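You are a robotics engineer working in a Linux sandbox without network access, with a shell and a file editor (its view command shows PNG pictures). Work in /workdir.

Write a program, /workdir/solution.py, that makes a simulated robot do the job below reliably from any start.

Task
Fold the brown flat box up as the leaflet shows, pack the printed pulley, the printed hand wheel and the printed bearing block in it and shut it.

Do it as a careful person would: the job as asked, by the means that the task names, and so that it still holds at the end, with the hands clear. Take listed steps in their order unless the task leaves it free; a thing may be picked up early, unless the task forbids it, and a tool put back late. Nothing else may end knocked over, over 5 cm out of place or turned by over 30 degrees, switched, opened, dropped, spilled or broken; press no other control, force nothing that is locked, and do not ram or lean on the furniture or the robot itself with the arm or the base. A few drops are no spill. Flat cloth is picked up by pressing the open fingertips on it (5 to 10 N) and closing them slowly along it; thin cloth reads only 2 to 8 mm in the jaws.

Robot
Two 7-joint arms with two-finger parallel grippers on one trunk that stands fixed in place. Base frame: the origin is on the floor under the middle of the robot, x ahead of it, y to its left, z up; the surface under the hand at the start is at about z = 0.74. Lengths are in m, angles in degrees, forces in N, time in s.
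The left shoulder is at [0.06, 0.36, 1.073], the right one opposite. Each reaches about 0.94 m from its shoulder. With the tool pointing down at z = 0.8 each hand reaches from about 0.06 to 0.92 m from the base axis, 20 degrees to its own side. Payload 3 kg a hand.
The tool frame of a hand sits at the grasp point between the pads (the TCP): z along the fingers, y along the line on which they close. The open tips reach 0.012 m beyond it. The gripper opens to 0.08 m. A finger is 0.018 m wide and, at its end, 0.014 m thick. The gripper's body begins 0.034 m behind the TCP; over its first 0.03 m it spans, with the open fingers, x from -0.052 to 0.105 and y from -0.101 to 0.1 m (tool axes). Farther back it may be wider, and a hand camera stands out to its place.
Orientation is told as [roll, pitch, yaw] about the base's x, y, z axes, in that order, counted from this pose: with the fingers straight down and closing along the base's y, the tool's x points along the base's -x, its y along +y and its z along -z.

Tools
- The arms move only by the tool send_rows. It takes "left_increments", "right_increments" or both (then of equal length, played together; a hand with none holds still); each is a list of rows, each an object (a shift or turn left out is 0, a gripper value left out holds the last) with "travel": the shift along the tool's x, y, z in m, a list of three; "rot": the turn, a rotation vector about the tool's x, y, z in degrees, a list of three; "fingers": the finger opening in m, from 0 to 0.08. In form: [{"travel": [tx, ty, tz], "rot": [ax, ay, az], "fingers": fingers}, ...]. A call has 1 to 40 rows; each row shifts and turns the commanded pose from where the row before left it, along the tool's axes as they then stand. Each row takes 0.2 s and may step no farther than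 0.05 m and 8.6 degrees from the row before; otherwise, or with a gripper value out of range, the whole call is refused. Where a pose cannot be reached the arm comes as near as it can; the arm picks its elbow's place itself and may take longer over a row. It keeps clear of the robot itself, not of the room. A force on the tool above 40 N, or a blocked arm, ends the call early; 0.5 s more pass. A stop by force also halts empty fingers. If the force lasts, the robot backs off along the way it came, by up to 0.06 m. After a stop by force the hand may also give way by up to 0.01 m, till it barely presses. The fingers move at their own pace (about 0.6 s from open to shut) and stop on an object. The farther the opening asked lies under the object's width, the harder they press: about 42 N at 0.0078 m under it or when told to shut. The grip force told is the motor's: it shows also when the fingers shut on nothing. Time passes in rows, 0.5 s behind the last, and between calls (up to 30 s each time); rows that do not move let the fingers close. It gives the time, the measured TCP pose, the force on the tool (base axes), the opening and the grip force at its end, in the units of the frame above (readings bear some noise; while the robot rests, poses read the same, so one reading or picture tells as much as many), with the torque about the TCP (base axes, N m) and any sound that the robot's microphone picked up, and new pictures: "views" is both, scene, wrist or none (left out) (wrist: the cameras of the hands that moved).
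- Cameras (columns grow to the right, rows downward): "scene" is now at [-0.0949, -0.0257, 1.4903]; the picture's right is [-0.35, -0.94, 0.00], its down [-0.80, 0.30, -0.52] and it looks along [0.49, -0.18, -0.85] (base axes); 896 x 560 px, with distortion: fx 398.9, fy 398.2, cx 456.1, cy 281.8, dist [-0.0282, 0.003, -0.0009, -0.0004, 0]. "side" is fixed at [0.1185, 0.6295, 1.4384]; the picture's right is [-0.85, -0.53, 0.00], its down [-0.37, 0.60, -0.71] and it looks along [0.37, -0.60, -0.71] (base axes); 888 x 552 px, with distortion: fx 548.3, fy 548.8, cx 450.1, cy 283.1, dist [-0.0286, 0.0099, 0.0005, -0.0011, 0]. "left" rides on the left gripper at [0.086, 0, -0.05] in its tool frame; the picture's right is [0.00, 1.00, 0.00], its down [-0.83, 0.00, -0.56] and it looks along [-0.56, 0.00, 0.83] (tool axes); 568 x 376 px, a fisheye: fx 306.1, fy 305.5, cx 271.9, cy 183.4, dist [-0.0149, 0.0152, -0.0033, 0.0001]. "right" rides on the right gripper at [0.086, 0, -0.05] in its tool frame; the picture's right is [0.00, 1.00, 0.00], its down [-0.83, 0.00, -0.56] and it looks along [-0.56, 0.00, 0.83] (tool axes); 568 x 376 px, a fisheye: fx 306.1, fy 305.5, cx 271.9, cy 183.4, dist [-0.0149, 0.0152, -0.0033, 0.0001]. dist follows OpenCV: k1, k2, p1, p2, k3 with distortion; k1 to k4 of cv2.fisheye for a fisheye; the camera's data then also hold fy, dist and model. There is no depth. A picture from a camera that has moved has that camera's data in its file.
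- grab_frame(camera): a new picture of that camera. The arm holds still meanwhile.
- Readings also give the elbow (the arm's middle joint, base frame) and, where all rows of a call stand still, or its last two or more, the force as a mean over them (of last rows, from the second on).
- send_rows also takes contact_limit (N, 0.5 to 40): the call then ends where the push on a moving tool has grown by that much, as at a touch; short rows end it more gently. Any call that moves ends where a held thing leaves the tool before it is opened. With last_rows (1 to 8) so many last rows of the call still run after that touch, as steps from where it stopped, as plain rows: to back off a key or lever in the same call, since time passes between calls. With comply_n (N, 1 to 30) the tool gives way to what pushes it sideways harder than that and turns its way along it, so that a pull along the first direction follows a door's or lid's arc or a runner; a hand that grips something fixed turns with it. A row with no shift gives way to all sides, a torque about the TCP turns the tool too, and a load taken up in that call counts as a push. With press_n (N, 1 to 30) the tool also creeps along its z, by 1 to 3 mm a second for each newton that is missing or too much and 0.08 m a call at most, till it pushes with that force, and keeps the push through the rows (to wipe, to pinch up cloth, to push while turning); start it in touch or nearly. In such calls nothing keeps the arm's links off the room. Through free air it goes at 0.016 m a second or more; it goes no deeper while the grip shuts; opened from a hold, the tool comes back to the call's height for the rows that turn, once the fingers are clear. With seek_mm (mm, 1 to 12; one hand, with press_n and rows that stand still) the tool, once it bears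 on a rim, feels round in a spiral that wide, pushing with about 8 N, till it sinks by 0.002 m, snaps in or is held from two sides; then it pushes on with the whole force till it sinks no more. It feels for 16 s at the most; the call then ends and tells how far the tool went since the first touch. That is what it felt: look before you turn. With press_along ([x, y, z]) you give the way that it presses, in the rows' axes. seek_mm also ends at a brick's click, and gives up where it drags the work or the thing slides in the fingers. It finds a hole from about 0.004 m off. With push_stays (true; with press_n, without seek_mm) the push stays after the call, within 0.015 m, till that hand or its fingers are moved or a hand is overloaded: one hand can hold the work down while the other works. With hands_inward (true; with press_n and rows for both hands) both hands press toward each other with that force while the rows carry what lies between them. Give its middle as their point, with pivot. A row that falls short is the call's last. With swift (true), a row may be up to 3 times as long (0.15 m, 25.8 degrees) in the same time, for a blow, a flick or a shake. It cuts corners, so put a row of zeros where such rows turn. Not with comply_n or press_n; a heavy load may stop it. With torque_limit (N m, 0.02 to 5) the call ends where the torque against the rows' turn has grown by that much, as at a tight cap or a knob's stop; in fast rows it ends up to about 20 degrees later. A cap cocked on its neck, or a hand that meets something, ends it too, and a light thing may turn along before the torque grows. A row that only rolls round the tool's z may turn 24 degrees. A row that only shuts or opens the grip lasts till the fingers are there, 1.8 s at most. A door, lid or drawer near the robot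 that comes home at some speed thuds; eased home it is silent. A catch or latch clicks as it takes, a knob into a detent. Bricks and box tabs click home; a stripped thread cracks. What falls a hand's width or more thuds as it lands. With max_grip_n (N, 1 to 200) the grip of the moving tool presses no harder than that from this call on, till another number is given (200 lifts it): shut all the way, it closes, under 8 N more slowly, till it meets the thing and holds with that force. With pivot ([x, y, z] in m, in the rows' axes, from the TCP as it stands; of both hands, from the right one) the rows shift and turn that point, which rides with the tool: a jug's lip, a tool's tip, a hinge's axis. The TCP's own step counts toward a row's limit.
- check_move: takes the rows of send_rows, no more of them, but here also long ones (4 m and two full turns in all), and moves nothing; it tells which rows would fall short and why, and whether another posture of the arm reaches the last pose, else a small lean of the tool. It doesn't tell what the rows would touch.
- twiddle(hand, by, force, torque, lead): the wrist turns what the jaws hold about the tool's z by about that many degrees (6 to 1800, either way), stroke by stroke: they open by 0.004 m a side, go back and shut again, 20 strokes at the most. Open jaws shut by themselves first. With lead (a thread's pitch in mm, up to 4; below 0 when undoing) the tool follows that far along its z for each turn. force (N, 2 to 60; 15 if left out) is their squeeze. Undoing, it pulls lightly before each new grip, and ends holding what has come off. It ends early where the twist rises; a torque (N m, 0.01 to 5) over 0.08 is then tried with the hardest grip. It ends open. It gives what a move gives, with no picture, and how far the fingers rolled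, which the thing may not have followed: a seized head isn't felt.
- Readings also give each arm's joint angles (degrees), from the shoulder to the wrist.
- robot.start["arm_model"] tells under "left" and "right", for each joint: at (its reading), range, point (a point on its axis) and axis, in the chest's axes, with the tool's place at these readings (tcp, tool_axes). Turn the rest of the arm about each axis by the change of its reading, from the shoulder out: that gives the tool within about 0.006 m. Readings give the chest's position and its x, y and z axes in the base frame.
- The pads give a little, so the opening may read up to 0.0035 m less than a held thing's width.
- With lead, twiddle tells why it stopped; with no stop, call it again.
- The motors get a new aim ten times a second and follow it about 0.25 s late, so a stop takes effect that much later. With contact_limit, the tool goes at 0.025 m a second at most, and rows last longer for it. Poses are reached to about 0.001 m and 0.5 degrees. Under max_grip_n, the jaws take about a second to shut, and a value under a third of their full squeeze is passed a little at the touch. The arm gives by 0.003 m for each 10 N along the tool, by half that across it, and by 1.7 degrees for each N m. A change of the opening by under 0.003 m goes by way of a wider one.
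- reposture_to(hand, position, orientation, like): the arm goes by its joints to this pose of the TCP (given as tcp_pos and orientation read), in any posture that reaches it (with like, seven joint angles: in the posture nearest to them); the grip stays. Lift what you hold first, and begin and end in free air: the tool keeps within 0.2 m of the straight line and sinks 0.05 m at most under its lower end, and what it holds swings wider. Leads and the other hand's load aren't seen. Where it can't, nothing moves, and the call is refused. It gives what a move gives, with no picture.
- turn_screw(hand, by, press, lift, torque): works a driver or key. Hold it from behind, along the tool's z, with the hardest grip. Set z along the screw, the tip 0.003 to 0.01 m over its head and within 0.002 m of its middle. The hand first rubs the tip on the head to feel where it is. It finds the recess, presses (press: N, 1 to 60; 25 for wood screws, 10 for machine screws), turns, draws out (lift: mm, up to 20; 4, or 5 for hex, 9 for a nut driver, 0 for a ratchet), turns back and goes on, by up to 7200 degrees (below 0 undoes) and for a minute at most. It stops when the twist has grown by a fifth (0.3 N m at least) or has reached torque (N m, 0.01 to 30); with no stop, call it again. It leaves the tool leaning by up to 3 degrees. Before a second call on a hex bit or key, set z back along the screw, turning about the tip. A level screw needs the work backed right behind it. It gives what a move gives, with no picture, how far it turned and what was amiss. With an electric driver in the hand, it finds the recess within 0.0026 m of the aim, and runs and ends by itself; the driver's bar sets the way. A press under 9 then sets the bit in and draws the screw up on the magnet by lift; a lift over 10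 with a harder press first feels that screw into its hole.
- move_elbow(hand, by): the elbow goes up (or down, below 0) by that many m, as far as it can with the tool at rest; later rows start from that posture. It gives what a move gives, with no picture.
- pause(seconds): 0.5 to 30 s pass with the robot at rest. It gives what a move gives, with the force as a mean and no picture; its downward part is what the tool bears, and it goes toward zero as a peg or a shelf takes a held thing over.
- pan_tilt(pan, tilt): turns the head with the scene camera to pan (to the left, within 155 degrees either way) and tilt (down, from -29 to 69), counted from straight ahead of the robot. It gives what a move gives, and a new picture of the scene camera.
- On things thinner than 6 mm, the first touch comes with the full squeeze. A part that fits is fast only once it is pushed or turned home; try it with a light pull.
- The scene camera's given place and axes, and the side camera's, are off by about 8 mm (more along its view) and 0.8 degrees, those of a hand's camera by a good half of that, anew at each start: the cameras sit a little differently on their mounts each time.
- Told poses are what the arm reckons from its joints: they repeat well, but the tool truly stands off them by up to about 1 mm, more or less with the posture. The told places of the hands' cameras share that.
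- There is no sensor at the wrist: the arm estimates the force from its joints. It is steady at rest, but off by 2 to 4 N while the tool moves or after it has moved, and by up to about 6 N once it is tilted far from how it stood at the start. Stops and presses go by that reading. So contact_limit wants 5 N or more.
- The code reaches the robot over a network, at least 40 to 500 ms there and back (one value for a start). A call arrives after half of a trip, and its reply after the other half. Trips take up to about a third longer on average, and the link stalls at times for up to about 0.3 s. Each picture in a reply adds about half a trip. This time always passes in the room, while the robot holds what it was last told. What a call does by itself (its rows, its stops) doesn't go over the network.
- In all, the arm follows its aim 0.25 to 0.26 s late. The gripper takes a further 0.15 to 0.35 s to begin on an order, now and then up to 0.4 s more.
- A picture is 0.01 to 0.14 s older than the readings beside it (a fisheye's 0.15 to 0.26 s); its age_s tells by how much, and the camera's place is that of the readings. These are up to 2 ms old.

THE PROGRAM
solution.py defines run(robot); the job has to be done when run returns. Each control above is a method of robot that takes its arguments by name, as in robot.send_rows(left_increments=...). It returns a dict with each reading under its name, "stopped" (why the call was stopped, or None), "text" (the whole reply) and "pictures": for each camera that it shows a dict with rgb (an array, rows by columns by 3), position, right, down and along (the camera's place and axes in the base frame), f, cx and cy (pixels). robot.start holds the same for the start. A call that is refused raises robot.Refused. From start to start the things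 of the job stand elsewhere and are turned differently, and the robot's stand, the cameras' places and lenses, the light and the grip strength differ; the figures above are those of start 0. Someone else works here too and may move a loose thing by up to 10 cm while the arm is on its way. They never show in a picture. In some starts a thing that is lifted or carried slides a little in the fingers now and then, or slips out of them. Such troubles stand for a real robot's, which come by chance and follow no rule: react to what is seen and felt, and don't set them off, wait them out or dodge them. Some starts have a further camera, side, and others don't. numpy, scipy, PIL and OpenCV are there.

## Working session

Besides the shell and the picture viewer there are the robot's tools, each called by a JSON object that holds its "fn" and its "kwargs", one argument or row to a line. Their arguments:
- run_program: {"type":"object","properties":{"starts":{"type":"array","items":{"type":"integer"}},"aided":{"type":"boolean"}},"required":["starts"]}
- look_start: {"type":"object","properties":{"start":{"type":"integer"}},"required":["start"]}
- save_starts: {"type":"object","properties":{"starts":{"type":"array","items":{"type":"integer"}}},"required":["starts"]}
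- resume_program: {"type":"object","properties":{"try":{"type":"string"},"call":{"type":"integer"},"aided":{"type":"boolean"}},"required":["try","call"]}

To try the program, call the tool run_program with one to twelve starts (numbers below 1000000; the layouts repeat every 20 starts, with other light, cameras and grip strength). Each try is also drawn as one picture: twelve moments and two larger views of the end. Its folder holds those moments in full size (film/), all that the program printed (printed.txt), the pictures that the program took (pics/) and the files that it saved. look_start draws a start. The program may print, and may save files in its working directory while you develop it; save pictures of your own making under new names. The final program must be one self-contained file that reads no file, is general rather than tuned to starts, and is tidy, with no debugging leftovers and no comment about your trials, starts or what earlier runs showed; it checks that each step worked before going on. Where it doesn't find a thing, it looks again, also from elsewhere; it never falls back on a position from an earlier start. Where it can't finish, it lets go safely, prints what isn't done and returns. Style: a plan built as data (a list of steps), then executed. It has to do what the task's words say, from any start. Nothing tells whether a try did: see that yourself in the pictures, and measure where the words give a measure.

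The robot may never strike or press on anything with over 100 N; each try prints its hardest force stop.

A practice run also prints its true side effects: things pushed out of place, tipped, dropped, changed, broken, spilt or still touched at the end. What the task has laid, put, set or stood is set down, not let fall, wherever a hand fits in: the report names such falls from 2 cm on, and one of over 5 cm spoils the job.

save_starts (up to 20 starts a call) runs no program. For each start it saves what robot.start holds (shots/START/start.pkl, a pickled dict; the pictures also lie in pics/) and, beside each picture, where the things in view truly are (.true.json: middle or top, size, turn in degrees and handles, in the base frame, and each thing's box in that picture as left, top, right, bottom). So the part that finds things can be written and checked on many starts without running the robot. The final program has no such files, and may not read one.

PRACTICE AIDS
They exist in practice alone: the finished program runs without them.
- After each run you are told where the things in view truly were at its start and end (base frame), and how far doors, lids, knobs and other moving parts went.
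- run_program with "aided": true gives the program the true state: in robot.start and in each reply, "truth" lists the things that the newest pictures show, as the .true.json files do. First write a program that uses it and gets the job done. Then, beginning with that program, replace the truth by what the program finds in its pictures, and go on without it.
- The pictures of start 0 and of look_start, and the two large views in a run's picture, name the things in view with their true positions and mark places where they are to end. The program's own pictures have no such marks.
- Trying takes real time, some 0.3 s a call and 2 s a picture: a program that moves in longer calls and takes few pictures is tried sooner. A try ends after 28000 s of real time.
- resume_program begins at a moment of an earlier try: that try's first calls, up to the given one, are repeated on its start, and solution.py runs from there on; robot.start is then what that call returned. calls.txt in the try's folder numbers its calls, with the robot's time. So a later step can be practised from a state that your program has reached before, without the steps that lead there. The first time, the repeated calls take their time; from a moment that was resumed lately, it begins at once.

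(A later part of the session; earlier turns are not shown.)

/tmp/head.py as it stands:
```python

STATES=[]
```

```bash
cd /workdir && sed -n 1,380p dev/steps.py
```

```text
# ---------------------------------------------------------------- the hands, in the box's frame

CLEAR = 0.13                # finger ends at this height pass over the walls
REST = {'left': pose(0.55, 0.5, 0.96, -90), 'right': pose(0.55, -0.3, 0.96, 90)}
POSTURE = {'left': [-55, 1, 39, 133, 0, 46, -106], 'right': [-12, -1, 19, 136, 0, 45, -83]}
AWAY = {'left': 1, 'right': -1}
OTHER = {'left': 'right', 'right': 'left'}


class Panel:
    """A flat panel as one finger works on it: `crease` is the point of its crease in line with the finger."""

    def __init__(self, crease, outward, length, yaw, face=FINGER_Y):
        self.crease, self.outward = np.array(crease, float), np.array(outward, float)
        self.length, self.yaw, self.face = length, yaw, face

    def finger(self, out, up, lean=(0, 0)):
        """The hand with its foremost lower edge so far out from the crease and so high."""
        p = pose(*(self.crease + self.outward * (out + self.face)), up, self.yaw, lean)
        return raised(p, corner_drop(p))


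class Hands:
    """Moves and touches that the steps are made of."""

    def __init__(self, robot):
        self.robot, self.arms, self.box, self.gripper = robot, Arms(robot), Frame(0, 0, 0), None

    def at(self, hand):
        return self.box.into(self.arms.aim[hand])

    def reached(self, hand):
        return self.box.into(self.arms.measured(hand))

    def lag(self, hand):
        return (self.reached(hand) - self.at(hand))[:3]

    def felt(self, hand):
        force = self.arms.force(hand)
        return np.r_[force[:2] @ turn2(self.box.yaw), force[2]]

    def go(self, step=0.04, turn=8.0, options=None, **ways):
        """Moves hands along poses; tells whether a touch that was asked for ended the move.

        A jolt, or a thing that leaves the jaws, stops both hands; they take up their work again slowly, after a jolt only once."""
        ways, options, jolts = {hand: [self.box.out(p) for p in poses] for hand, poses in ways.items()}, options or {}, 0
        for _ in range(4):
            stopped = self.arms.move(ways, step, turn, **options)
            if 'out of reach' in self.arms.last['text']:
                raise Trouble('a pose is out of reach')
            if not stopped or self.arms.touched():
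                return bool(stopped)
            jolts += 'left the tool' not in stopped
            if jolts > 1:
                break
            undone, step = self.arms.undone, min(step, 0.008)
            for hand in set(HANDS) - set(ways):
                self.arms.move({hand: undone[hand]}, 0.004)
            ways = {hand: undone[hand] for hand in ways}
        raise Trouble(f'a move was cut short: {stopped}')

    def over(self, hand, goal, height=CLEAR):
        """The way up, across and down to a pose."""
        now, top = self.at(hand), max(height, goal[2])
        return [changed(now, z=max(now[2], top)), changed(goal, z=top), goal]

    def easy_yaw(self, hand, yaw):
        """Of a yaw and its opposite, the one nearer to the middle of the wrist's range, as the arm stands."""
        middle = self.at(hand)[3] - AWAY[hand] * (self.arms.joints(hand)[6] + 45)
        return middle + (yaw - middle + 90) % 180 - 90

    def rest(self, *hands):
        """Takes hands up and out of the way, and their arms back to the usual posture."""
        ways = {hand: [changed(self.at(hand), z=max(CLEAR, self.at(hand)[2])), self.box.into(REST[hand])]
                for hand in hands if np.abs(self.arms.aim[hand] - REST[hand]).max() > 1e-6}
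        if ways:
            self.go(**ways)
        self.gripper = None
        for hand in ways:
            if np.abs(self.arms.joints(hand) - POSTURE[hand]).max() > 12 or np.abs(self.lag(hand)).max() > 0.003:
                self.arms.reposture(hand, REST[hand], POSTURE[hand])

    def let_go(self):
        """Sets down what a hand carries, opens what grips, and draws both hands up."""
        for hand in HANDS:
            self.arms.settle(hand)
            gripping = hand == self.gripper and self.arms.width(hand) - self.at(hand)[6] > 0.0012
            if gripping and self.arms.width(hand) > 0.03:
                self.arms.move({hand: [self.box.out(changed(self.at(hand), z=0.01))]}, contact_limit=7)
            if gripping:
                self.arms.move({hand: [changed(self.arms.aim[hand], jaws=min(0.08, self.arms.width(hand) + 0.045))]},
                               max_grip_n=200)
        self.arms.move({hand: [raised(self.arms.aim[hand], np.clip(0.2 - self.at(hand)[2], 0.01, 0.13))] for hand in HANDS}, step=0.015)

    def loaded(self, hand, p, force):
        """Where to aim so that the hand stands at p while this force acts on it."""
        R = turn2(self.box.yaw)
        give = self.arms.give(hand, np.r_[R @ force[:2], force[2]])
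        return p - np.r_[give[:2] @ R, give[2], 0, 0, 0, 0]

    def pin(self, hand, spot, drag=(0, 0), newtons=26, level=CARD, hover=0.002):
        """Presses the card on the table and keeps on pressing; drags on it against the other hand's push."""
        want = np.r_[-np.array(drag, float), newtons]
        self.arms.settle(hand)
        self.go(**{hand: [changed(spot, z=level + corner_drop(spot) + hover)]}, step=0.02)
        idle, touch = self.felt(hand), changed(spot, z=level + 0.5 * corner_drop(spot))
        way = [touch, self.loaded(hand, touch, 0.8 * want)]
        for _ in range(4):
            self.go(**{hand: way}, step=0.004)
            lack = want - (self.felt(hand) - idle)
            if np.abs(lack).max() < 3:
                return
            way = [self.loaded(hand, way[-1], np.clip(lack, -9, 9))]
        if abs(lack[2]) > 7:
            raise Trouble('the card could not be held down')

    def feel_floor(self, hand, panel):
        """A height just clear of the table, from a light touch on the flat panel."""
        spot = panel.finger(panel.length - 0.012, 0)
        self.go(**{hand: [changed(spot, z=CARD + 0.003)]}, step=0.015)
        self.arms.settle(hand)
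        for depth in (0.0015, 0.003, 0.0045):
            self.go(**{hand: [changed(spot, z=CARD - depth)]}, step=0.0015)
            top = self.reached(hand)[2]
            if top - (CARD - depth) > 0.0012:
                self.go(**{hand: [changed(spot, z=0.008)]})
                return top - CARD + 0.0009
        raise Trouble('no card under the fingers')

    def feel_rim(self, hand, panel, floor):
        """Comes down beside a panel and in until it touches; tells how far out its rim is."""
        outside = panel.length + 0.005
        self.go(**{hand: [panel.finger(outside, np.clip(self.at(hand)[2], 0.008, 0.04)), panel.finger(outside, floor + 0.0015)]},
                step=0.015)
        self.arms.settle(hand)
        self.go(**{hand: [panel.finger(outside, floor)]}, step=0.001)
        idle = self.felt(hand)
        for out in panel.length - np.arange(0, 0.0121, 0.002):
            self.go(**{hand: [panel.finger(out, floor)]}, step=0.0015)
            lag = self.lag(hand)[:2] @ panel.outward
            if lag / 0.0004 + (self.felt(hand) - idle)[:2] @ panel.outward > 5.5:
                return out + lag
        raise Trouble('the rim of a panel was not felt')

    def bears(self, hand, panel):
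        """Whether a panel holds the hand back from moving inward."""
        return (self.lag(hand) / 0.0004 + self.felt(hand))[:2] @ panel.outward > min(6, 0.32 / panel.length)

    def lift_panel(self, hand, panel, floor, top=34, bite=11, hold=0):
        """Lifts a flat panel by friction on its rim, so that it keeps a small angle; tells how far off its rim lay."""
        for lower in (0, 0.0002, 0.0003, 0.0003, 0.0004, 0.0004):
            shift = self.feel_rim(hand, panel, floor - lower) - panel.length
            way = []
            for a in np.linspace(0, top, 7):
                p = panel.finger(shift + panel.length * cosd(a), floor - lower + panel.length * sind(a))
                way.append(self.loaded(hand, p, np.r_[panel.outward * bite, -0.25 * bite * (a > 0)]))
            self.go(**{hand: way}, step=0.0025)
            held = self.bears(hand, panel)
            if held and hold:
                self.arms.pause(hold)
            self.go(**{hand: [panel.finger(panel.length + 0.008, panel.length * sind(top))]}, step=0.015)
            if held:
                return shift
        raise Trouble('a panel could not be lifted')

    def sweep_panel(self, hand, panel, floor, top, reach, lean=(0, 0), start=10, hold=6, firmly=False):
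        """Pushes a lifted panel over and holds it there until the crease has set; `firmly` presses it to its stop."""
        L = panel.length
        shift = self.feel_rim(hand, panel, floor) - L * cosd(start) if start < 20 else 0
        if abs(shift) > 0.008:
            raise Trouble('a panel is not where it was')
        way = []
        for a in np.linspace(start, top, int((top - start) / 10) + 2):
            if a < 90:
                out, up = L * cosd(a) + CARD / 2 * sind(a), np.clip(L * sind(a) - 0.008, floor + 0.001, reach)
                if start >= 20:
                    up = min(up, np.interp(a, [55, 88], [0.012, reach]))
                force = np.r_[panel.outward * np.interp(a, [20, 60], [10, 6]), np.interp(a, [20, 70], [-2, 0])]
            else:
                out, up = reach * cosd(a) + CARD / 2 * sind(a), CARD / 2 + reach * sind(a) - CARD / 2 * cosd(a)
                out -= firmly * np.interp(a, [100, top], [0, 0.005])
                force = 0.2 / reach * np.r_[panel.outward * sind(a), -cosd(a)]
            p = panel.finger(shift + out, up, np.array(lean) * np.interp(out, [0.01, 0.035], [1, 0]))
            way.append((a, self.loaded(hand, p, force)))
        self.go(**{hand: [p for a, p in way]}, step=0.007)
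        for _ in range(4 * firmly):
            if self.lag(hand)[2] < 0.005:
                self.go(**{hand: [raised(self.at(hand), -0.0025)]}, step=0.0025)
        self.arms.pause(hold)
        self.go(**{hand: [way[-1][1]]}, step=0.003)
        self.go(**{hand: [p for a, p in way[::-1] if a >= 70] + [panel.finger(L + 0.008, reach + 0.005)]}, step=0.015)

    def start_panel(self, hand, panel, top, reach, lean=(0, 0), hold=2):
        """Folds a panel that lies flat."""
        self.go(**{hand: [panel.finger(panel.length + 0.006, 0.04)]})
        floor = self.feel_floor(hand, panel)
        self.lift_panel(hand, panel, floor)
        self.sweep_panel(hand, panel, floor, top, reach, lean, hold=hold)

    def finish_panel(self, hand, panel, top, reach, lean, **how):
        """Folds on a panel that stands up a little."""
        self.go(**{hand: [panel.finger(panel.length + 0.008, 0.04), panel.finger(panel.length + 0.008, 0.01)]})
        self.sweep_panel(hand, panel, 0.004, top, reach, lean, start=25, **how)


# ---------------------------------------------------------------- looking

HEAD_AIMS = ((8, 52), (25, 45), (-15, 52))
VIEW_HEIGHT, VIEW_LEAN, VIEW_REACH, VIEW_LIMIT = 0.18, 22, 0.68, (0.8, 0.32)


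class Eyes(Hands):
    """Keeps the box's place and the angles of its panels up to date."""

    def __init__(self, robot):
        super().__init__(robot)
        self.angles, self.mounts = {}, {camera: np.zeros(6) for camera in MOUNT_SPREAD}
        self.scene, self.table, self.head, self.lost = None, None, None, False

    def picture(self, camera):
        around = (0.5, 0.1)
        if camera != 'scene':
            around = self.arms.aim[camera][:2]
            self.arms.pause(0.5)
        return Picture(camera, self.robot.grab_frame(camera=camera)['pictures'][camera], self.mounts, around)

    def view(self, target, yaw=0):
        """A picture from the right hand's camera, looking down on a place on the table from as near as it reaches."""
        ahead = turn2(yaw) @ (1, 0)
        tips = np.minimum(target + 0.027 * ahead, VIEW_LIMIT)
        wrist = tips + 0.11 * ahead - SHOULDER['right']
        back = wrist * min(0, VIEW_REACH / np.linalg.norm(wrist) - 1)
        goal = pose(*(tips + 0.45 * back), TABLE_Z + VIEW_HEIGHT, yaw, VIEW_LEAN * ahead + 110 * back, 0.08)
        self.go(right=self.over('right', self.box.into(goal)))
        return self.picture('right')

    def expect_unmoved(self):
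        """Raises if card shows where the last look had bare table."""
        fresh = self.picture('scene').card() * self.scene.bare()
        if cv2.morphologyEx(fresh, cv2.MORPH_OPEN, np.ones((2, 2), np.uint8)).sum() > 80:
            raise Trouble('the box has been moved')

    def approach(self, **goals):
        """Brings hands over their work, and makes sure that the box is still under them."""
        self.go(**{hand: self.over(hand, goal) for hand, goal in goals.items()})
        self.expect_unmoved()

    def scan(self, near, reach, turn, shapes, calibrate=False):
        """Finds the box with the scene camera, which turns elsewhere if it must."""
        self.rest(*HANDS)
        for aim in sorted(HEAD_AIMS, key=lambda aim: aim != self.head):
            if aim != self.head:
                self.head = aim
                self.arms.take(self.robot.pan_tilt(pan=aim[0], tilt=aim[1]))
            self.scene = self.picture('scene')
            box, shape = search_box(self.scene, near, reach, turn, self.angles, shapes)
            box, _, _ = fit_box([self.scene], box, {**self.angles, **shape}, dict.fromkeys(shape, 12), calibrate, (0.03, 0.02, 0.012, 0.006))
            box, angles, share = recognise([self.scene], box, self.angles, shapes)
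            if share > 0.5:
                return box, angles
        raise Trouble('the box was not found')

    def survey(self):
        """Finds the flat box, and corrects the cameras' mounts by its outline."""
        box, _ = self.scan(Frame(0.55, 0.1, 0), 0.5, 180, [{}], calibrate=True)
        box.yaw = wrap(box.yaw)
        pictures = [self.scene] + [self.view(box.point((0, 0.04)), yaw) for yaw in (180, 90, 0)]
        self.rest('right')
        self.expect_unmoved()
        self.box, _, share = fit_box(pictures, box, {}, {}, True)
        if share < 0.5:
            raise Trouble('the pictures of the box do not agree')
        self.table = Table(self.scene, self.box, {})

    def found(self):
        return self.table is not None

    def look(self, shapes=({},), at=0.0):
        """Looks at the box anew. `shapes` are the angles that the last step may have left, the likeliest first.

        The hand's camera takes a closer look at this place along the box, unless that is None."""
        reach, turn = (0.3, 60) if self.lost else (0.15, 25)
        self.lost = True
        box, angles = self.scan(self.box, reach, turn, shapes)
        if at is not None:
            pictures = [self.scene, self.view(box.point((0, at)))]
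            self.rest('right')
            self.expect_unmoved()
            box, angles, share = recognise(pictures, box, self.angles, shapes)
            if share < 0.5:
                raise Trouble('the pictures of the box do not agree')
        self.box, self.angles, self.lost = box, angles, False
        self.table = Table(self.scene, box, angles)

    def stands(self, name, least):
        """Looks whether a panel stays folded up by this angle."""
        self.look([{name: a} for a in sorted(range(0, 111, 10), key=lambda a: abs(a - least - 10))],
                  at=np.mean(PANELS[name][3], axis=0)[1])
        return self.angles[name] >= least


# ---------------------------------------------------------------- the steps

# Where the box is best laid for a stretch of the work, between which bounds the arms can do that work, and which
# rectangles (x, y to x, y in the box's frame) want free table.
Stage = namedtuple('Stage', 'best low high room')
STAGES = {'side': Stage((0.46, 0.12), (0.36, 0.02), (0.5, 0.28), [(-0.075, -0.15, 0.24, 0.2), (-0.075, -0.2, 0.09, 0.31)]),
          'ears': Stage((0.46, 0.12), (0.39, 0.02), (0.5, 0.24), [(-0.075, -0.15, 0.17, 0.31), (-0.075, -0.2, 0.09, 0.31)]),
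          'wings': Stage((0.47, -0.07), (0.36, -0.09), (0.49, 0.0), [(-0.075, 0.15, 0.23, 0.36), (-0.075, -0.13, 0.11, 0.15)]),
          'lid': Stage((0.47, -0.07), (0.42, -0.09), (0.49, 0.0), [(-0.075, -0.19, 0.14, 0.4)])}
LID_REACH = FLAP_Y - END_Y
GRIP_Z = 0.01
FLOOR_HOLD = pose(-0.035, 0.048, 0.03, -90, (12, 8))


class Job(Eyes):
    def __init__(self, robot):
        super().__init__(robot)
        self.stage, self.goals, self.curled = None, [], False

    def place_for(self, stage):
        """The place with the most room, also between the front wall and the parts that still lie about."""
        best, low, high, room = STAGES[stage]
        room = [Grid(r[:2], r[2:], 0.005).xy for r in room]
        about = [place.xy for name, place in self.table.parts.items() if not self.holds(name)]

        def cost(xy):
            lack = sum(1 - ROOM.read(self.table.top, xy + points).mean() for points in room)
            crowding = sum(max(0, np.interp(abs(x), [0.05, 0.07, 0.115, 0.135, 0.17, 0.2], [0.27, 0.235, 0.235, 0.18, 0.18, -1]) + y)
                           for x, y in np.reshape(about, (-1, 2)) - xy)
            return 30 * lack + 10 * crowding + np.linalg.norm(xy - best)

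        return Frame(*min(Grid(low, np.add(high, 0.001), 0.01).xy.reshape(-1, 2), key=cost), 0)

    def lies_at(self, goal, within=0.02, degrees=7):
        return np.linalg.norm(self.box.xy - goal.xy) < within and abs(wrap(self.box.yaw - goal.yaw)) < degrees

    def keep_in_place(self):
        """Slides the box back if it has strayed, unless the lid leans over it."""
        if self.lost:
            raise Trouble('the place of the box is not known')
        if self.goals and not self.lies_at(self.goals[-1], 0.045, 13) and self.opening() > 120:
            self.slide(self.stage)
            self.look()

    def slide(self, stage):
        """Takes the box by its near side and slides it to its place, turning it where it is farthest from its neighbours."""
        goal, angle = self.place_for(stage), self.angles['near side']
        self.stage, self.goals = stage, self.goals * (stage == self.stage) + [goal]
        if self.lies_at(goal):
            return
        grip = pose(-SIDE_X - 0.032 * cosd(angle), -0.03, CARD / 2 + 0.032 * sind(angle), 90, (angle - 90, 0), 0.035)
        above = grip + np.array([-0.05 * cosd(angle), 0, 0.05, 0, 0, 0, 0])
        self.approach(right=above)
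        self.go(right=[grip], step=0.02)
        self.grip_card('right', changed(grip, jaws=0))
        turning = min(self.box.xy[0], goal.xy[0]), max(self.box.xy[1], goal.xy[1])
        way = [Frame(*turning, self.box.yaw), Frame(*turning, goal.yaw), goal]
        self.go(right=[self.box.into(place.out(changed(grip, jaws=0))) for place in way], step=0.012, turn=3)
        self.box = goal
        self.go(right=[grip])
        self.go(right=[above])

    def in_place(self, stage):
        """Whether the box lies where a new look would have it, or where a second look has sent it."""
        self.look()
        return any(map(self.lies_at, [self.place_for(stage)] + self.goals[1:] * (stage == self.stage)))

    def grip_card(self, hand, grip, thickness=CARD):
        self.gripper = hand
        self.go(**{hand: [grip]}, step=0.004)
        if not -0.002 < self.arms.width(hand) - thickness < 0.003:
            raise Trouble('the jaws did not close on the card as they should')

    def fold_side(self, where):
        sx, hand = ACROSS[where], {'near': 'right', 'far': 'left'}[where]
        s, holder = AWAY[hand], OTHER[hand]
        hold = pose(-sx * 0.025, -s * 0.045, 0.03, 0, (-sx * 12, -s * 18))
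```

```bash
cd /workdir && sed -n 380,720p dev/steps.py; cat dev/plan.py; cat dev/build.sh
```

```text
        hold = pose(-sx * 0.025, -s * 0.045, 0.03, 0, (-sx * 12, -s * 18))
        middle, end = (Panel((sx * SIDE_X, s * y), (sx, 0), SIDE_L, -s * 90) for y in (0.018, 0.066))
        self.approach(**{holder: hold, hand: changed(middle.finger(SIDE_L + 0.006, 0.1), y=s * 0.05)})
        self.pin(holder, hold, (sx * 4, 0))
        if self.angles.get(where + ' side', 0) < 25:
            self.start_panel(hand, middle, 66, 0.036)
        self.finish_panel(hand, end, 140, 0.041, (0, s * 11), hold=9, firmly=True)

    def fold_ear(self, where, end):
        """Takes an ear in the jaws and turns it about its crease."""
        sx, sy, side, top = ACROSS[where], ALONG[end], self.angles[where + ' side'], 152
        hand = 'left' if (where, end) == ('far', 'back') else 'right'
        hold = pose(0, -0.17, 0.03, 90, jaws=0.07) if hand == 'left' else pose(0.055, 0.295, 0.03, -90, (15, 12))
        up, out = np.array([sx * cosd(side), 0, sind(side)]), np.array([sx * sind(side), 0, -cosd(side)])
        root = np.array([sx * SIDE_X, sy * SIDE_Y, CARD / 2]) + 0.03 * up
        self.go(**{OTHER[hand]: self.over(OTHER[hand], hold),
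                   hand: self.over(hand, pose(*root[:2], CLEAR, self.at(hand)[3], jaws=0.03))})
        first = self.easy_yaw(hand, 90 + sx * sy * top / 2) - sx * sy * top / 2

        def grip(a, jaws, lift=0.0):
            p = root + 0.045 * (np.array([0, sy * cosd(a), 0]) - out * sind(a)) + lift * up
            return pose(*p, first + sx * sy * a, (sx * (90 - side), 0), jaws)

        start = max(0, self.angles.get(f'{where} {end} ear', 0))
        self.approach(**{hand: grip(start, 0.03, 0.05)})
        self.pin(OTHER[hand], hold, newtons=24)
        self.arms.settle(hand)
        self.go(**{hand: [grip(start, 0.03)]}, step=0.02)
        self.grip_card(hand, grip(start, 0.001))
        self.go(**{hand: [grip(a, 0.001) for a in np.linspace(start, top, 20)[1:]]}, turn=8.2)
        self.arms.pause(5)
        self.go(**{hand: [grip(a, 0.001) for a in np.linspace(top, 92, 9)[1:]]})
        self.go(**{hand: [grip(92, 0.025)]})
        self.go(**{hand: [grip(92, 0.025, 0.055)]}, step=0.02)

    def raise_front(self):
        front = Panel((0, -END_Y), (0, -1), FRONT_L, 0)
        self.approach(left=FLOOR_HOLD, right=front.finger(FRONT_L - 0.012, 0.06))
        self.pin('left', FLOOR_HOLD, (0, -3))
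        floor = self.feel_floor('right', front)
        shift = self.lift_panel('right', front, floor, top=28, hold=3)
        self.go(right=[front.finger(FRONT_L + 0.005, 0.01), front.finger(FRONT_L + 0.005, floor + 0.0015)], step=0.015)
        self.arms.settle('right')
        self.go(right=[front.finger(FRONT_L + 0.004, floor), pusher(0, floor, shift)], step=0.0015)
        self.go(right=[pusher(a, floor, shift) for a in (5, 10, 15, 20, 25, 30, 40, 50, 60, 70, 80, 90)], step=0.005)
        self.arms.pause(4)
        self.go(right=[pusher(a, floor, shift) for a in (75, 60, 45, 35)] + [front.finger(FRONT_L + 0.005, 0.07)], step=0.015)

    def roll_front(self):
        """Rolls the front wall's inner half over the ears and down to the floor, and presses its tabs into their slots."""
        if self.front_doubled():
            self.approach(right=roller(-0.0695, 0.08, 0, 0.04))
        else:
            self.curl_front()
            self.double_front()
        self.latch_front()

    def curl_front(self):
        """Folds the wall's top over. It presses the ears down, which stands the sides upright; easing off lets them slip under it."""
        start, hook = min(30, self.angles['front'] - 15), roller(-0.165, 0.068, 40, 0.05)
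        self.approach(left=FLOOR_HOLD, right=hook if self.curled else changed(pusher(start, jaws=0.024), y=-0.235))
        self.pin('left', FLOOR_HOLD, (0, -3))
        self.arms.settle('right')
        if self.curled:
            way = [(-0.058, 0.068, 40, 0.05)]
        else:
            self.go(right=[pusher(a, jaws=0.024) for a in np.linspace(start, 100, 8)], step=0.006)
            way = [(-0.077, 0.074, 28, 0.036), (-0.07, 0.068, 40, 0.046)]
        self.curled = True
        for spot in way + [(-0.079, 0.062, 42, 0.024), (-0.079, 0.05, 40, 0.023), (-0.079, 0.056, 40, 0.023), (-0.078, 0.048, 36, 0.023)]:
            self.go(right=[roller(*spot)], step=0.005)

    def double_front(self):
        """Wipes the inner wall down and pinches it to the outer one; the arm helps the jaws by pulling against the held lid."""
        hold = pose(0, 0.2, 0.03, -90, (15, 0))
        self.go(left=self.over('left', hold))
        self.pin('left', hold, (0, 3), 28)
        for spot in ((-0.0625, 0.047, 25, 0.036), (-0.06, 0.038, 12, 0.036), (-0.0586, 0.026, 0, 0.036), (-0.0635, 0.0135, 0, 0.031)):
            if self.lag('right')[2] > 0.009:
                raise Trouble('the inner wall sits on the ears')
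            self.go(right=[roller(*spot)], step=0.004)
        self.gripper = 'right'
        self.go(right=[roller(-0.071, 0.0145, 0, 0.023), roller(-0.078, 0.0145, 0, 0.016), roller(-0.0895, 0.0145)], step=0.002)
        for pull in (0.004, 0.008, 0.012, 0.015):
            if self.arms.width('right') > 0.0105:
                self.go(right=[roller(-0.0895 - pull, 0.015)], step=0.002)
                self.arms.pause(2)
        self.go(right=[roller(-0.0895, 0.0145)], step=0.004)
        self.rest('left')

    def latch_front(self):
        """With the doubled wall between the jaws, presses on it with the palm until the tabs click; then with the finger ends."""
        pinch, top, clicks = roller(-0.0895, 0.0145), pose(0, -0.088, 0.1, 90), self.arms.clicks
        if self.at('right')[2] > 0.03:
            self.go(right=[changed(pinch, jaws=0.04)], step=0.02)
        self.grip_card('right', pinch, 3 * CARD)
        self.go(right=[pinch], options={'max_grip_n': 6})
        for z in (0.002, -0.001, -0.003, -0.005, -0.006):
            if self.arms.clicks < clicks + 2 and self.felt('right')[2] < 29:
                self.go(right=[changed(pinch, z=z)], step=0.002)
                self.arms.pause(2)
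        self.go(right=[changed(pinch, z=0.007)], step=0.004)
        self.go(right=[changed(pinch, z=0.007, jaws=0.05)], options={'max_grip_n': 200})
        self.go(right=[changed(pinch, z=0.1, jaws=0.05), top, changed(top, z=0.06)], step=0.02)
        self.go(right=[changed(top, z=0.044)], step=0.002)
        self.arms.pause(3)
        self.go(right=[changed(top, z=0.07)], step=0.01)

    def front_raised(self):
        self.look([{'front': f, 'top': t} for t in (0, 25, 50) for f in range(60, -1, -10)], at=-0.12)
        return self.angles['front'] > 22

    def front_locked(self):
        self.look([{'front': f, 'top': 90, 'inner': 90} for f in (90, 80, 70)]
                  + [{'front': f, 'top': t, 'inner': i} for t, i in ((50, 0), (25, 0), (0, 0), (50, 40)) for f in range(90, -1, -10)], at=-0.07)
        return self.front_doubled() and self.arms.clicks >= 2

    def front_doubled(self):
        return self.angles['front'] > 82 and self.angles['top'] + self.angles.get('inner', 0) > 160

    def holds(self, name, gap=-0.02):
        """Whether a part lies in the box, this far from its walls."""
        place = self.table.parts.get(name)
        return bool(place) and (np.abs(self.box.local(place.point(outline_of(PARTS[name])))) < (0.085 - gap, 0.084 - gap)).all()

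    def locate(self, name):
        """A part's place: from the scene camera or else from the hand's, which looks round the box for it."""
        if name in self.table.parts:
            return self.table.parts[name]
        for spot in ((0, 0), (0.12, -0.25), (-0.06, -0.25), (0.2, 0), (0, 0.25)):
            target = self.box.point(spot)
            place = find_part(self.view(target), PARTS[name], Grid(target - 0.25, target + 0.25, 0.002))
            if place:
                return place
        raise Trouble(f'the {name} was not found')

    def grip_for(self, name, place):
        """A grip across a part with room for the fingers; close to the shoulder the wrist leans away from it."""
        part, inside = PARTS[name], np.abs(self.box.local(place.xy)).max() < SIDE_X
        jaws = min(0.08, part.width + (0.014 if inside else 0.028))
        fingers = np.array([(x, s * y) for x in (-FINGER_X, FINGER_X) for y in (jaws / 2, jaws / 2 + FINGER_Y) for s in (-1, 1)])

        def merit(yaw):
            points = Frame(*place.xy, self.box.yaw + yaw).point(fingers)
            walls = (np.abs(self.box.local(points)) - (0.087, 0.089)).max(axis=1) * (-1 if inside else 1)
            room = min(self.table.gap(points, name), walls.min() - 0.004, 0.012)
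            return room + 0.01 * ROOM.read(self.table.top, points).mean() - 0.00005 * abs(yaw)

        yaws = range(-60, 121, 15) if part.length == part.width else [(place.yaw - self.box.yaw + 60) % 180 - 60]
        yaw, radial = max(yaws, key=merit), self.box.local(place.xy) - self.box.local(SHOULDER['right'])
        ahead = turn2(yaw) @ (1, 0)
        lean = np.interp(np.linalg.norm(radial), [0.28, 0.35], [13, 0]) * (ahead @ radial > 0)
        return pose(*self.box.local(place.xy), GRIP_Z + CARD * inside, yaw, lean * ahead, jaws)

    def spot_for(self, name):
        """A part's own place in the box, or the nearest one that is free for it and the fingers."""
        part = PARTS[name]
        points = np.vstack([outline_of(part), [(x, s * (part.width / 2 + 0.02)) for x in (-FINGER_X, FINGER_X) for s in (-1, 1)]])

        def merit(xy):
            room = min(self.table.gap(self.box.point(xy + points), name), 0.08 - np.abs(xy + points).max(), 0.004)
            return room - 0.02 * np.linalg.norm(xy - part.place)

        return max(Grid((-0.05, -0.05), (0.051, 0.051), 0.004).xy.reshape(-1, 2), key=merit)

    def pack(self, name):
        part, place = PARTS[name], self.locate(name)
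        for _ in range(4):
            grip = self.grip_for(name, place)
            self.go(right=self.over('right', changed(grip, z=0.062), 0.1))
            seen = find_part(self.picture('right'), part, Grid(place.xy - 0.15, place.xy + 0.15, 0.001))
            if not seen:
                raise Trouble(f'the {name} is gone from under the hand')
            moved, place = np.linalg.norm(seen.xy - place.xy), seen
            if moved < 0.015:
                break
        else:
            raise Trouble(f'the {name} does not lie still')
        grip = self.grip_for(name, place)
        self.go(right=[changed(grip, z=0.062), changed(grip, z=0.032)], step=0.02)
        if self.go(right=[grip], step=0.005, options={'contact_limit': 8}):
            raise Trouble(f'the fingers met something beside the {name}')
        down = pose(*self.spot_for(name), GRIP_Z + CARD - 0.0005, 0, (np.hypot(*grip[4:6]), 0))
        self.gripper = 'right'
        carry = np.linspace(changed(grip, jaws=0), down, 10)
        carry[:, 2] = np.interp(np.abs(carry[:, :2]).max(axis=1), [0.16, 0.22], [0.078, 0.045])
        for way, step in (([changed(grip, jaws=0)], 0.01), ([changed(grip, z=0.025, jaws=0)], 0.004), (carry, 0.025), ([changed(down, z=0.036)], 0.02)):
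            self.go(right=way, step=step)
            if abs(self.arms.width('right') - part.width) > 0.008:
                raise Trouble(f'the {name} is not in the jaws')
        self.go(right=[down], step=0.004, options={'contact_limit': 7})
        opened = changed(self.at('right'), jaws=self.arms.width('right') + 0.012)
        self.go(right=[opened])
        self.go(right=[changed(opened, z=0.09)], step=0.025)

    def packed(self, name):
        self.look(at=None)
        if self.holds(name):
            place = find_part(self.view(self.box.xy), PARTS[name], Grid(self.box.xy - 0.12, self.box.xy + 0.12, 0.001))
            self.table.parts[name] = place or self.table.parts[name]
        return self.holds(name, 0.005)

    def fold_far_wing(self):
        hold, wing = pose(-0.018, 0.205, 0.03, 90, (-18, -8)), Panel((WING_X, 0.276), (1, 0), WING_L, -90)
        self.approach(right=hold, left=changed(wing.finger(WING_L + 0.006, 0.1), y=0.33))
        self.pin('right', hold, (5, 0))
        if self.angles.get('far wing', 0) < 25:
            self.start_panel('left', wing, 156, 0.034, (0, 14), hold=6)
        else:
            self.finish_panel('left', wing, 160, 0.034, (0, 14))

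    def fold_near_wing(self):
        near, wide = pose(0.014, 0.285, 0.03, 0, (14, 18)), pose(0.03, 0.302, 0.03, 0, (14, 18))
        wing, flat = Panel((-WING_X, 0.212), (-1, 0), WING_L, 90), self.angles.get('near wing', 0) < 25
        self.approach(left=near if flat else wide, right=changed(wing.finger(WING_L + 0.006, 0.1), y=0.18))
        if flat:
            self.pin('left', near, (-5, 0))
            self.start_panel('right', wing, 68, 0.03)
            self.go(left=[changed(near, z=0.015), changed(wide, z=0.015)], step=0.015)
        self.pin('left', wide, (-3, 0), 28)
        self.finish_panel('right', wing, 162, 0.035, (0, -18))

    def fold_flap(self):
        """Folds the flap only so far that it keeps some spring, with which it holds the lid shut."""
        hold = pose(0.025, 0.207, 0.03, 90, (0, -5))
        lifted, pushed = Panel((-0.028, FLAP_Y), (0, 1), FLAP_L, 0), Panel((0, FLAP_Y), (0, 1), FLAP_L, -90, FINGER_X)
        flat = self.angles.get('flap', 0) < 25
        start = (lifted if flat else pushed).finger(FLAP_L + 0.008, 0.06)
        self.approach(right=hold, left=start)
        self.pin('right', hold, (0, 4))
        if flat:
            floor = self.feel_floor('left', lifted)
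            self.lift_panel('left', lifted, floor)
            self.go(left=[changed(start, y=start[1] + 0.02, z=0.1), pushed.finger(FLAP_L + 0.02, 0.1), pushed.finger(FLAP_L + 0.008, 0.03)])
            self.sweep_panel('left', pushed, floor + 0.001, 114, 0.032, (0, 20))
        else:
            self.finish_panel('left', pushed, 116, 0.032, (0, 20))

    def opening(self):
        return 180 - self.angles.get('back', 0) - self.angles.get('lid', 0)

    def shut(self):
        """Shuts the lid from as far open as it stands, with the box held down by its front wall."""
        opening, hold = self.opening(), pose(0, -0.081, WALL + 0.003, 90, (0, -35))
        hold = raised(hold, 0.5 * corner_drop(hold))
        self.approach(right=raised(hold, 0.02) if opening > 40 else changed(hold, y=-0.15),
                      left=self.flap_grip(0, 0.036, 0.065) if opening > 168 else raised(leaner(FLAP_Y + 0.01, 0.06, 32), 0.07))
        if opening > 40:
            self.arms.settle('right')
            self.go(right=[hold, self.loaded('right', hold, np.array([0, 0, 14]))], step=0.004)
        if opening > 168:
            self.raise_lid()
        self.lean_lid()
        self.tuck_flap()

    def flap_grip(self, a, jaws, up=0.022):
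        """The hand on the flap, so far from its crease, while the lid is raised by this angle."""
        lean = 90 - self.angles['flap'] - 0.72 * a
        return pose(0, END_Y + LID_REACH * cosd(a) + up * sind(lean), CARD / 2 + LID_REACH * sind(a) + up * cosd(lean), 0, (0, lean), jaws)

    def raise_lid(self):
        """Takes the flap and swings the back wall up until it keeps an angle."""
        grip = self.flap_grip
        self.arms.settle('left')
        self.go(left=[grip(0, 0.036)], step=0.02)
        self.grip_card('left', grip(0, 0))
        self.go(left=[grip(a, 0) for a in np.linspace(0, 72, 13)[1:]], step=0.015)
        self.arms.pause(3)
        self.go(left=[grip(a, 0) for a in np.linspace(72, 26, 5)[1:]], step=0.025)
        self.go(left=[grip(26, 0.036)])
        self.go(left=[grip(26, 0.036, 0.065)])

    def lean_lid(self):
        """Pushes the lid from behind until the back wall stands and the lid leans over the box."""
        def swing(a, jaws):
            return leaner(END_Y + LID_REACH * cosd(a), LID_REACH * sind(a) - np.interp(a, [50, 90], [0.008, 0.03]),
                          np.interp(a, [40, 90], [32, 42]), jaws)

        behind = leaner(FLAP_Y + 0.01, 0.06, 32)
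        self.go(left=[changed(behind, z=self.at('left')[2]), behind])
        self.go(left=[swing(a, 0) for a in (18, 24, 30, 36, 43, 50, 60)], step=0.012)
        self.go(left=[swing(60, jaws) for jaws in np.arange(0.01, 0.081, 0.01)] + [swing(a, 0.08) for a in (70, 80, 90)], step=0.012)
        self.go(left=[leaner(END_Y - r * cosd(a) + CARD / 2 * sind(a), WALL + r * sind(a) + CARD / 2 * cosd(a), 44, 0.08)
                      for a, r in ((80, 0.13), (70, 0.115), (60, 0.1), (50, 0.09), (45, 0.085))], step=0.008)
        self.go(left=[astride(40)], step=0.005)

    def tuck_flap(self):
        """Lowers the lid while the other hand pushes the flap in behind the front wall."""
        def tucker(y, z=0.065):
            return pose(0, y - FINGER_X * cosd(18), z - FINGER_X * sind(18), 90, (0, -18))

        def lower(angles, newtons):
            self.go(left=[self.loaded('left', astride(a), np.array([0, 0.5, newtons])) for a in angles], step=0.003, turn=1.2)

        now = self.at('right')
        self.go(right=[raised(now, 0.012), changed(now, y=-0.15, z=0.07), tucker(-0.135, 0.04)], step=0.02)
        self.arms.settle('right')
        lower((30, 24, 19), 3)
        self.go(right=[tucker(-0.115, 0.04), tucker(-END_Y - CARD / 2, 0.04)], step=0.004)
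        self.go(right=[tucker(-0.108, 0.04), tucker(-0.112), tucker(-0.078)], step=0.004)
        lower((16, 12), 5)
        self.go(right=[tucker(-0.12)], step=0.01)
        lower((8, 4, 0, -2), 6)
        self.arms.pause(6)
        self.go(left=[raised(self.at('left'), 0.012)], step=0.002)
        self.go(left=[raised(self.at('left'), 0.08)], step=0.015)

    def is_shut(self):
        self.look([{'back': 90, 'lid': a, 'flap': 90} for a in (90, 85, 80, 70, 60, 45, 30, 15)]
                  + [{'back': b, 'lid': a} for b in range(80, -1, -10) for a in (60, 45, 30, 15, 0)], at=None)
        return self.angles['back'] > 80 and self.opening() < 4


def roller(y, z, lean=0, jaws=0.0):
    """The hand at the front wall, with the lower edge of its inner pad at y, z."""
    return pose(0, y - jaws / 2 * cosd(lean), z - jaws / 2 * sind(lean), 0, (0, -lean), jaws)


def pusher(a, floor=0.0, shift=0.0, jaws=0.0):
    """The hand under the front wall's rim while the wall rises to this angle."""
    r, lean = shift + np.interp(a, [0, 20, 45, 60, 100], [0.105, 0.101, 0.095, 0.092, 0.089]), np.interp(a, [30, 90], [0, 25])
    return roller(-END_Y - r * cosd(a) - FINGER_Y * cosd(lean), floor + r * sind(a) - FINGER_Y * sind(lean), lean, jaws)


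def leaner(y, z, lean, jaws=0.0):
    """The hand behind the lid, with the lower outer edge of its foremost finger at y, z."""
    span = FINGER_Y + jaws / 2
    return pose(0, y + span * cosd(lean), z - span * sind(lean), 0, (0, lean), jaws)


def astride(a, low=0.04):
    """The open hand with one finger behind the back wall and the other on the lid, which stands open by this angle."""
    back = np.array([END_Y + CARD / 2, low])
    hinge = np.array([END_Y + CARD / 2 * sind(a), WALL + CARD / 2 * cosd(a)])
    along = np.array([-cosd(a), sind(a)])
    ahead = (back - hinge) @ along
    front = hinge + along * (ahead + np.sqrt(0.08 ** 2 - (back - hinge) @ (back - hinge) + ahead ** 2))
    return pose(0, *(back + front) / 2, 0, (0, np.degrees(np.arctan2(front[1] - back[1], back[0] - front[0]))), 0.08)


# ---------------------------------------------------------------- the plan

# A step's action and its check are each a method of the job, followed by its arguments.
Step = namedtuple('Step', 'name action check')
PLAN = [
    Step('find the flat box', (Job.survey,), (Job.found,)),
    Step('fold the near side up', (Job.fold_side, 'near'), (Job.stands, 'near side', 76)),
    Step('make room for the far side', (Job.slide, 'side'), (Job.in_place, 'side')),
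    Step('fold the far side up', (Job.fold_side, 'far'), (Job.stands, 'far side', 76)),
    Step('make room for the ears', (Job.slide, 'ears'), (Job.in_place, 'ears')),
    *[Step(f'fold the {where} {end} ear in', (Job.fold_ear, where, end), (Job.stands, f'{where} {end} ear', 68))
      for end in ALONG for where in ACROSS],
    Step('raise the front wall', (Job.raise_front,), (Job.front_raised,)),
    Step('roll the front wall over and lock it', (Job.roll_front,), (Job.front_locked,)),
    *[Step(f'pack the {name}', (Job.pack, name), (Job.packed, name)) for name in PARTS],
    Step('make room for the wings', (Job.slide, 'wings'), (Job.in_place, 'wings')),
    Step('fold the far wing in', (Job.fold_far_wing,), (Job.stands, 'far wing', 83)),
    Step('fold the near wing in', (Job.fold_near_wing,), (Job.stands, 'near wing', 83)),
    Step('make room for the lid', (Job.slide, 'lid'), (Job.in_place, 'lid')),
    Step('fold the flap in', (Job.fold_flap,), (Job.stands, 'flap', 52)),
    Step('raise the back wall and shut the lid', (Job.shut,), (Job.is_shut,)),
]
ATTEMPTS = 5


def attempt(job, step, *tasks):
    """Runs tasks up to the first trouble, after which the hands let go; gives the last one's answer."""
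    try:
        return [method(job, *arguments) for method, *arguments in tasks][-1]
    except (Trouble, job.robot.Refused) as trouble:
        print(f'{step.name}: {trouble}')
        job.let_go()


def run(robot):
    job = Job(robot)
    for number, step in enumerate(PLAN):
        for _ in range(ATTEMPTS):
            attempt(job, step, (Job.keep_in_place,), step.action)
            if attempt(job, step, step.check):
                break
        else:
            job.let_go()
            print('Not done:', '; '.join(left.name for left in PLAN[number:]))
            return
    print('The box is folded, packed and shut.')
#!/bin/bash
# build.sh final | build.sh dev [UNTIL [RUN:CALL ...]] : dev = with logging; RUN:CALL = moments that may be resumed (RUN like 049_start22)
cd /workdir
if [ "$1" = final ]; then cat dev/core.py dev/vision.py dev/steps.py dev/plan.py > solution.py; python3 -m py_compile solution.py; exit; fi
shift
python3 - "$@" > /tmp/head.py <<'P'
import sys,json,glob,os,re
print()
if sys.argv[1:] and sys.argv[1]: print('UNTIL=%s'%sys.argv[1])
if os.environ.get('TRIES'): print('ATTEMPTS=%s'%os.environ['TRIES'])
S=[]
for a in sys.argv[2:]:
    run,call=a.split(':'); call=int(call); d=glob.glob('runs/%s*'%run)[0]
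    st=[j for j in map(json.loads,open(d+'/state.jsonl')) if j['call']<=call][-1]
    m=re.search(r'^-- %d \w+ \n(.*?)(?=^-- |\Z)'%call,open(d+'/text.txt').read(),re.S|re.M); c=m and re.search(r'clock: ([\d.]+)',m.group(1))
    k=call
    while not c:
        k-=1; c=re.search(r'^-- %d \w+ \nclock: ([\d.]+)'%k,open(d+'/text.txt').read(),re.M)
    S.append((float(c.group(1)),call,st))
print('STATES=%r'%S)
P
cat dev/core.py dev/vision.py dev/steps.py dev/plan.py /tmp/head.py dev/dbg.py $EXTRA > solution.py; python3 -m py_compile solution.py
```

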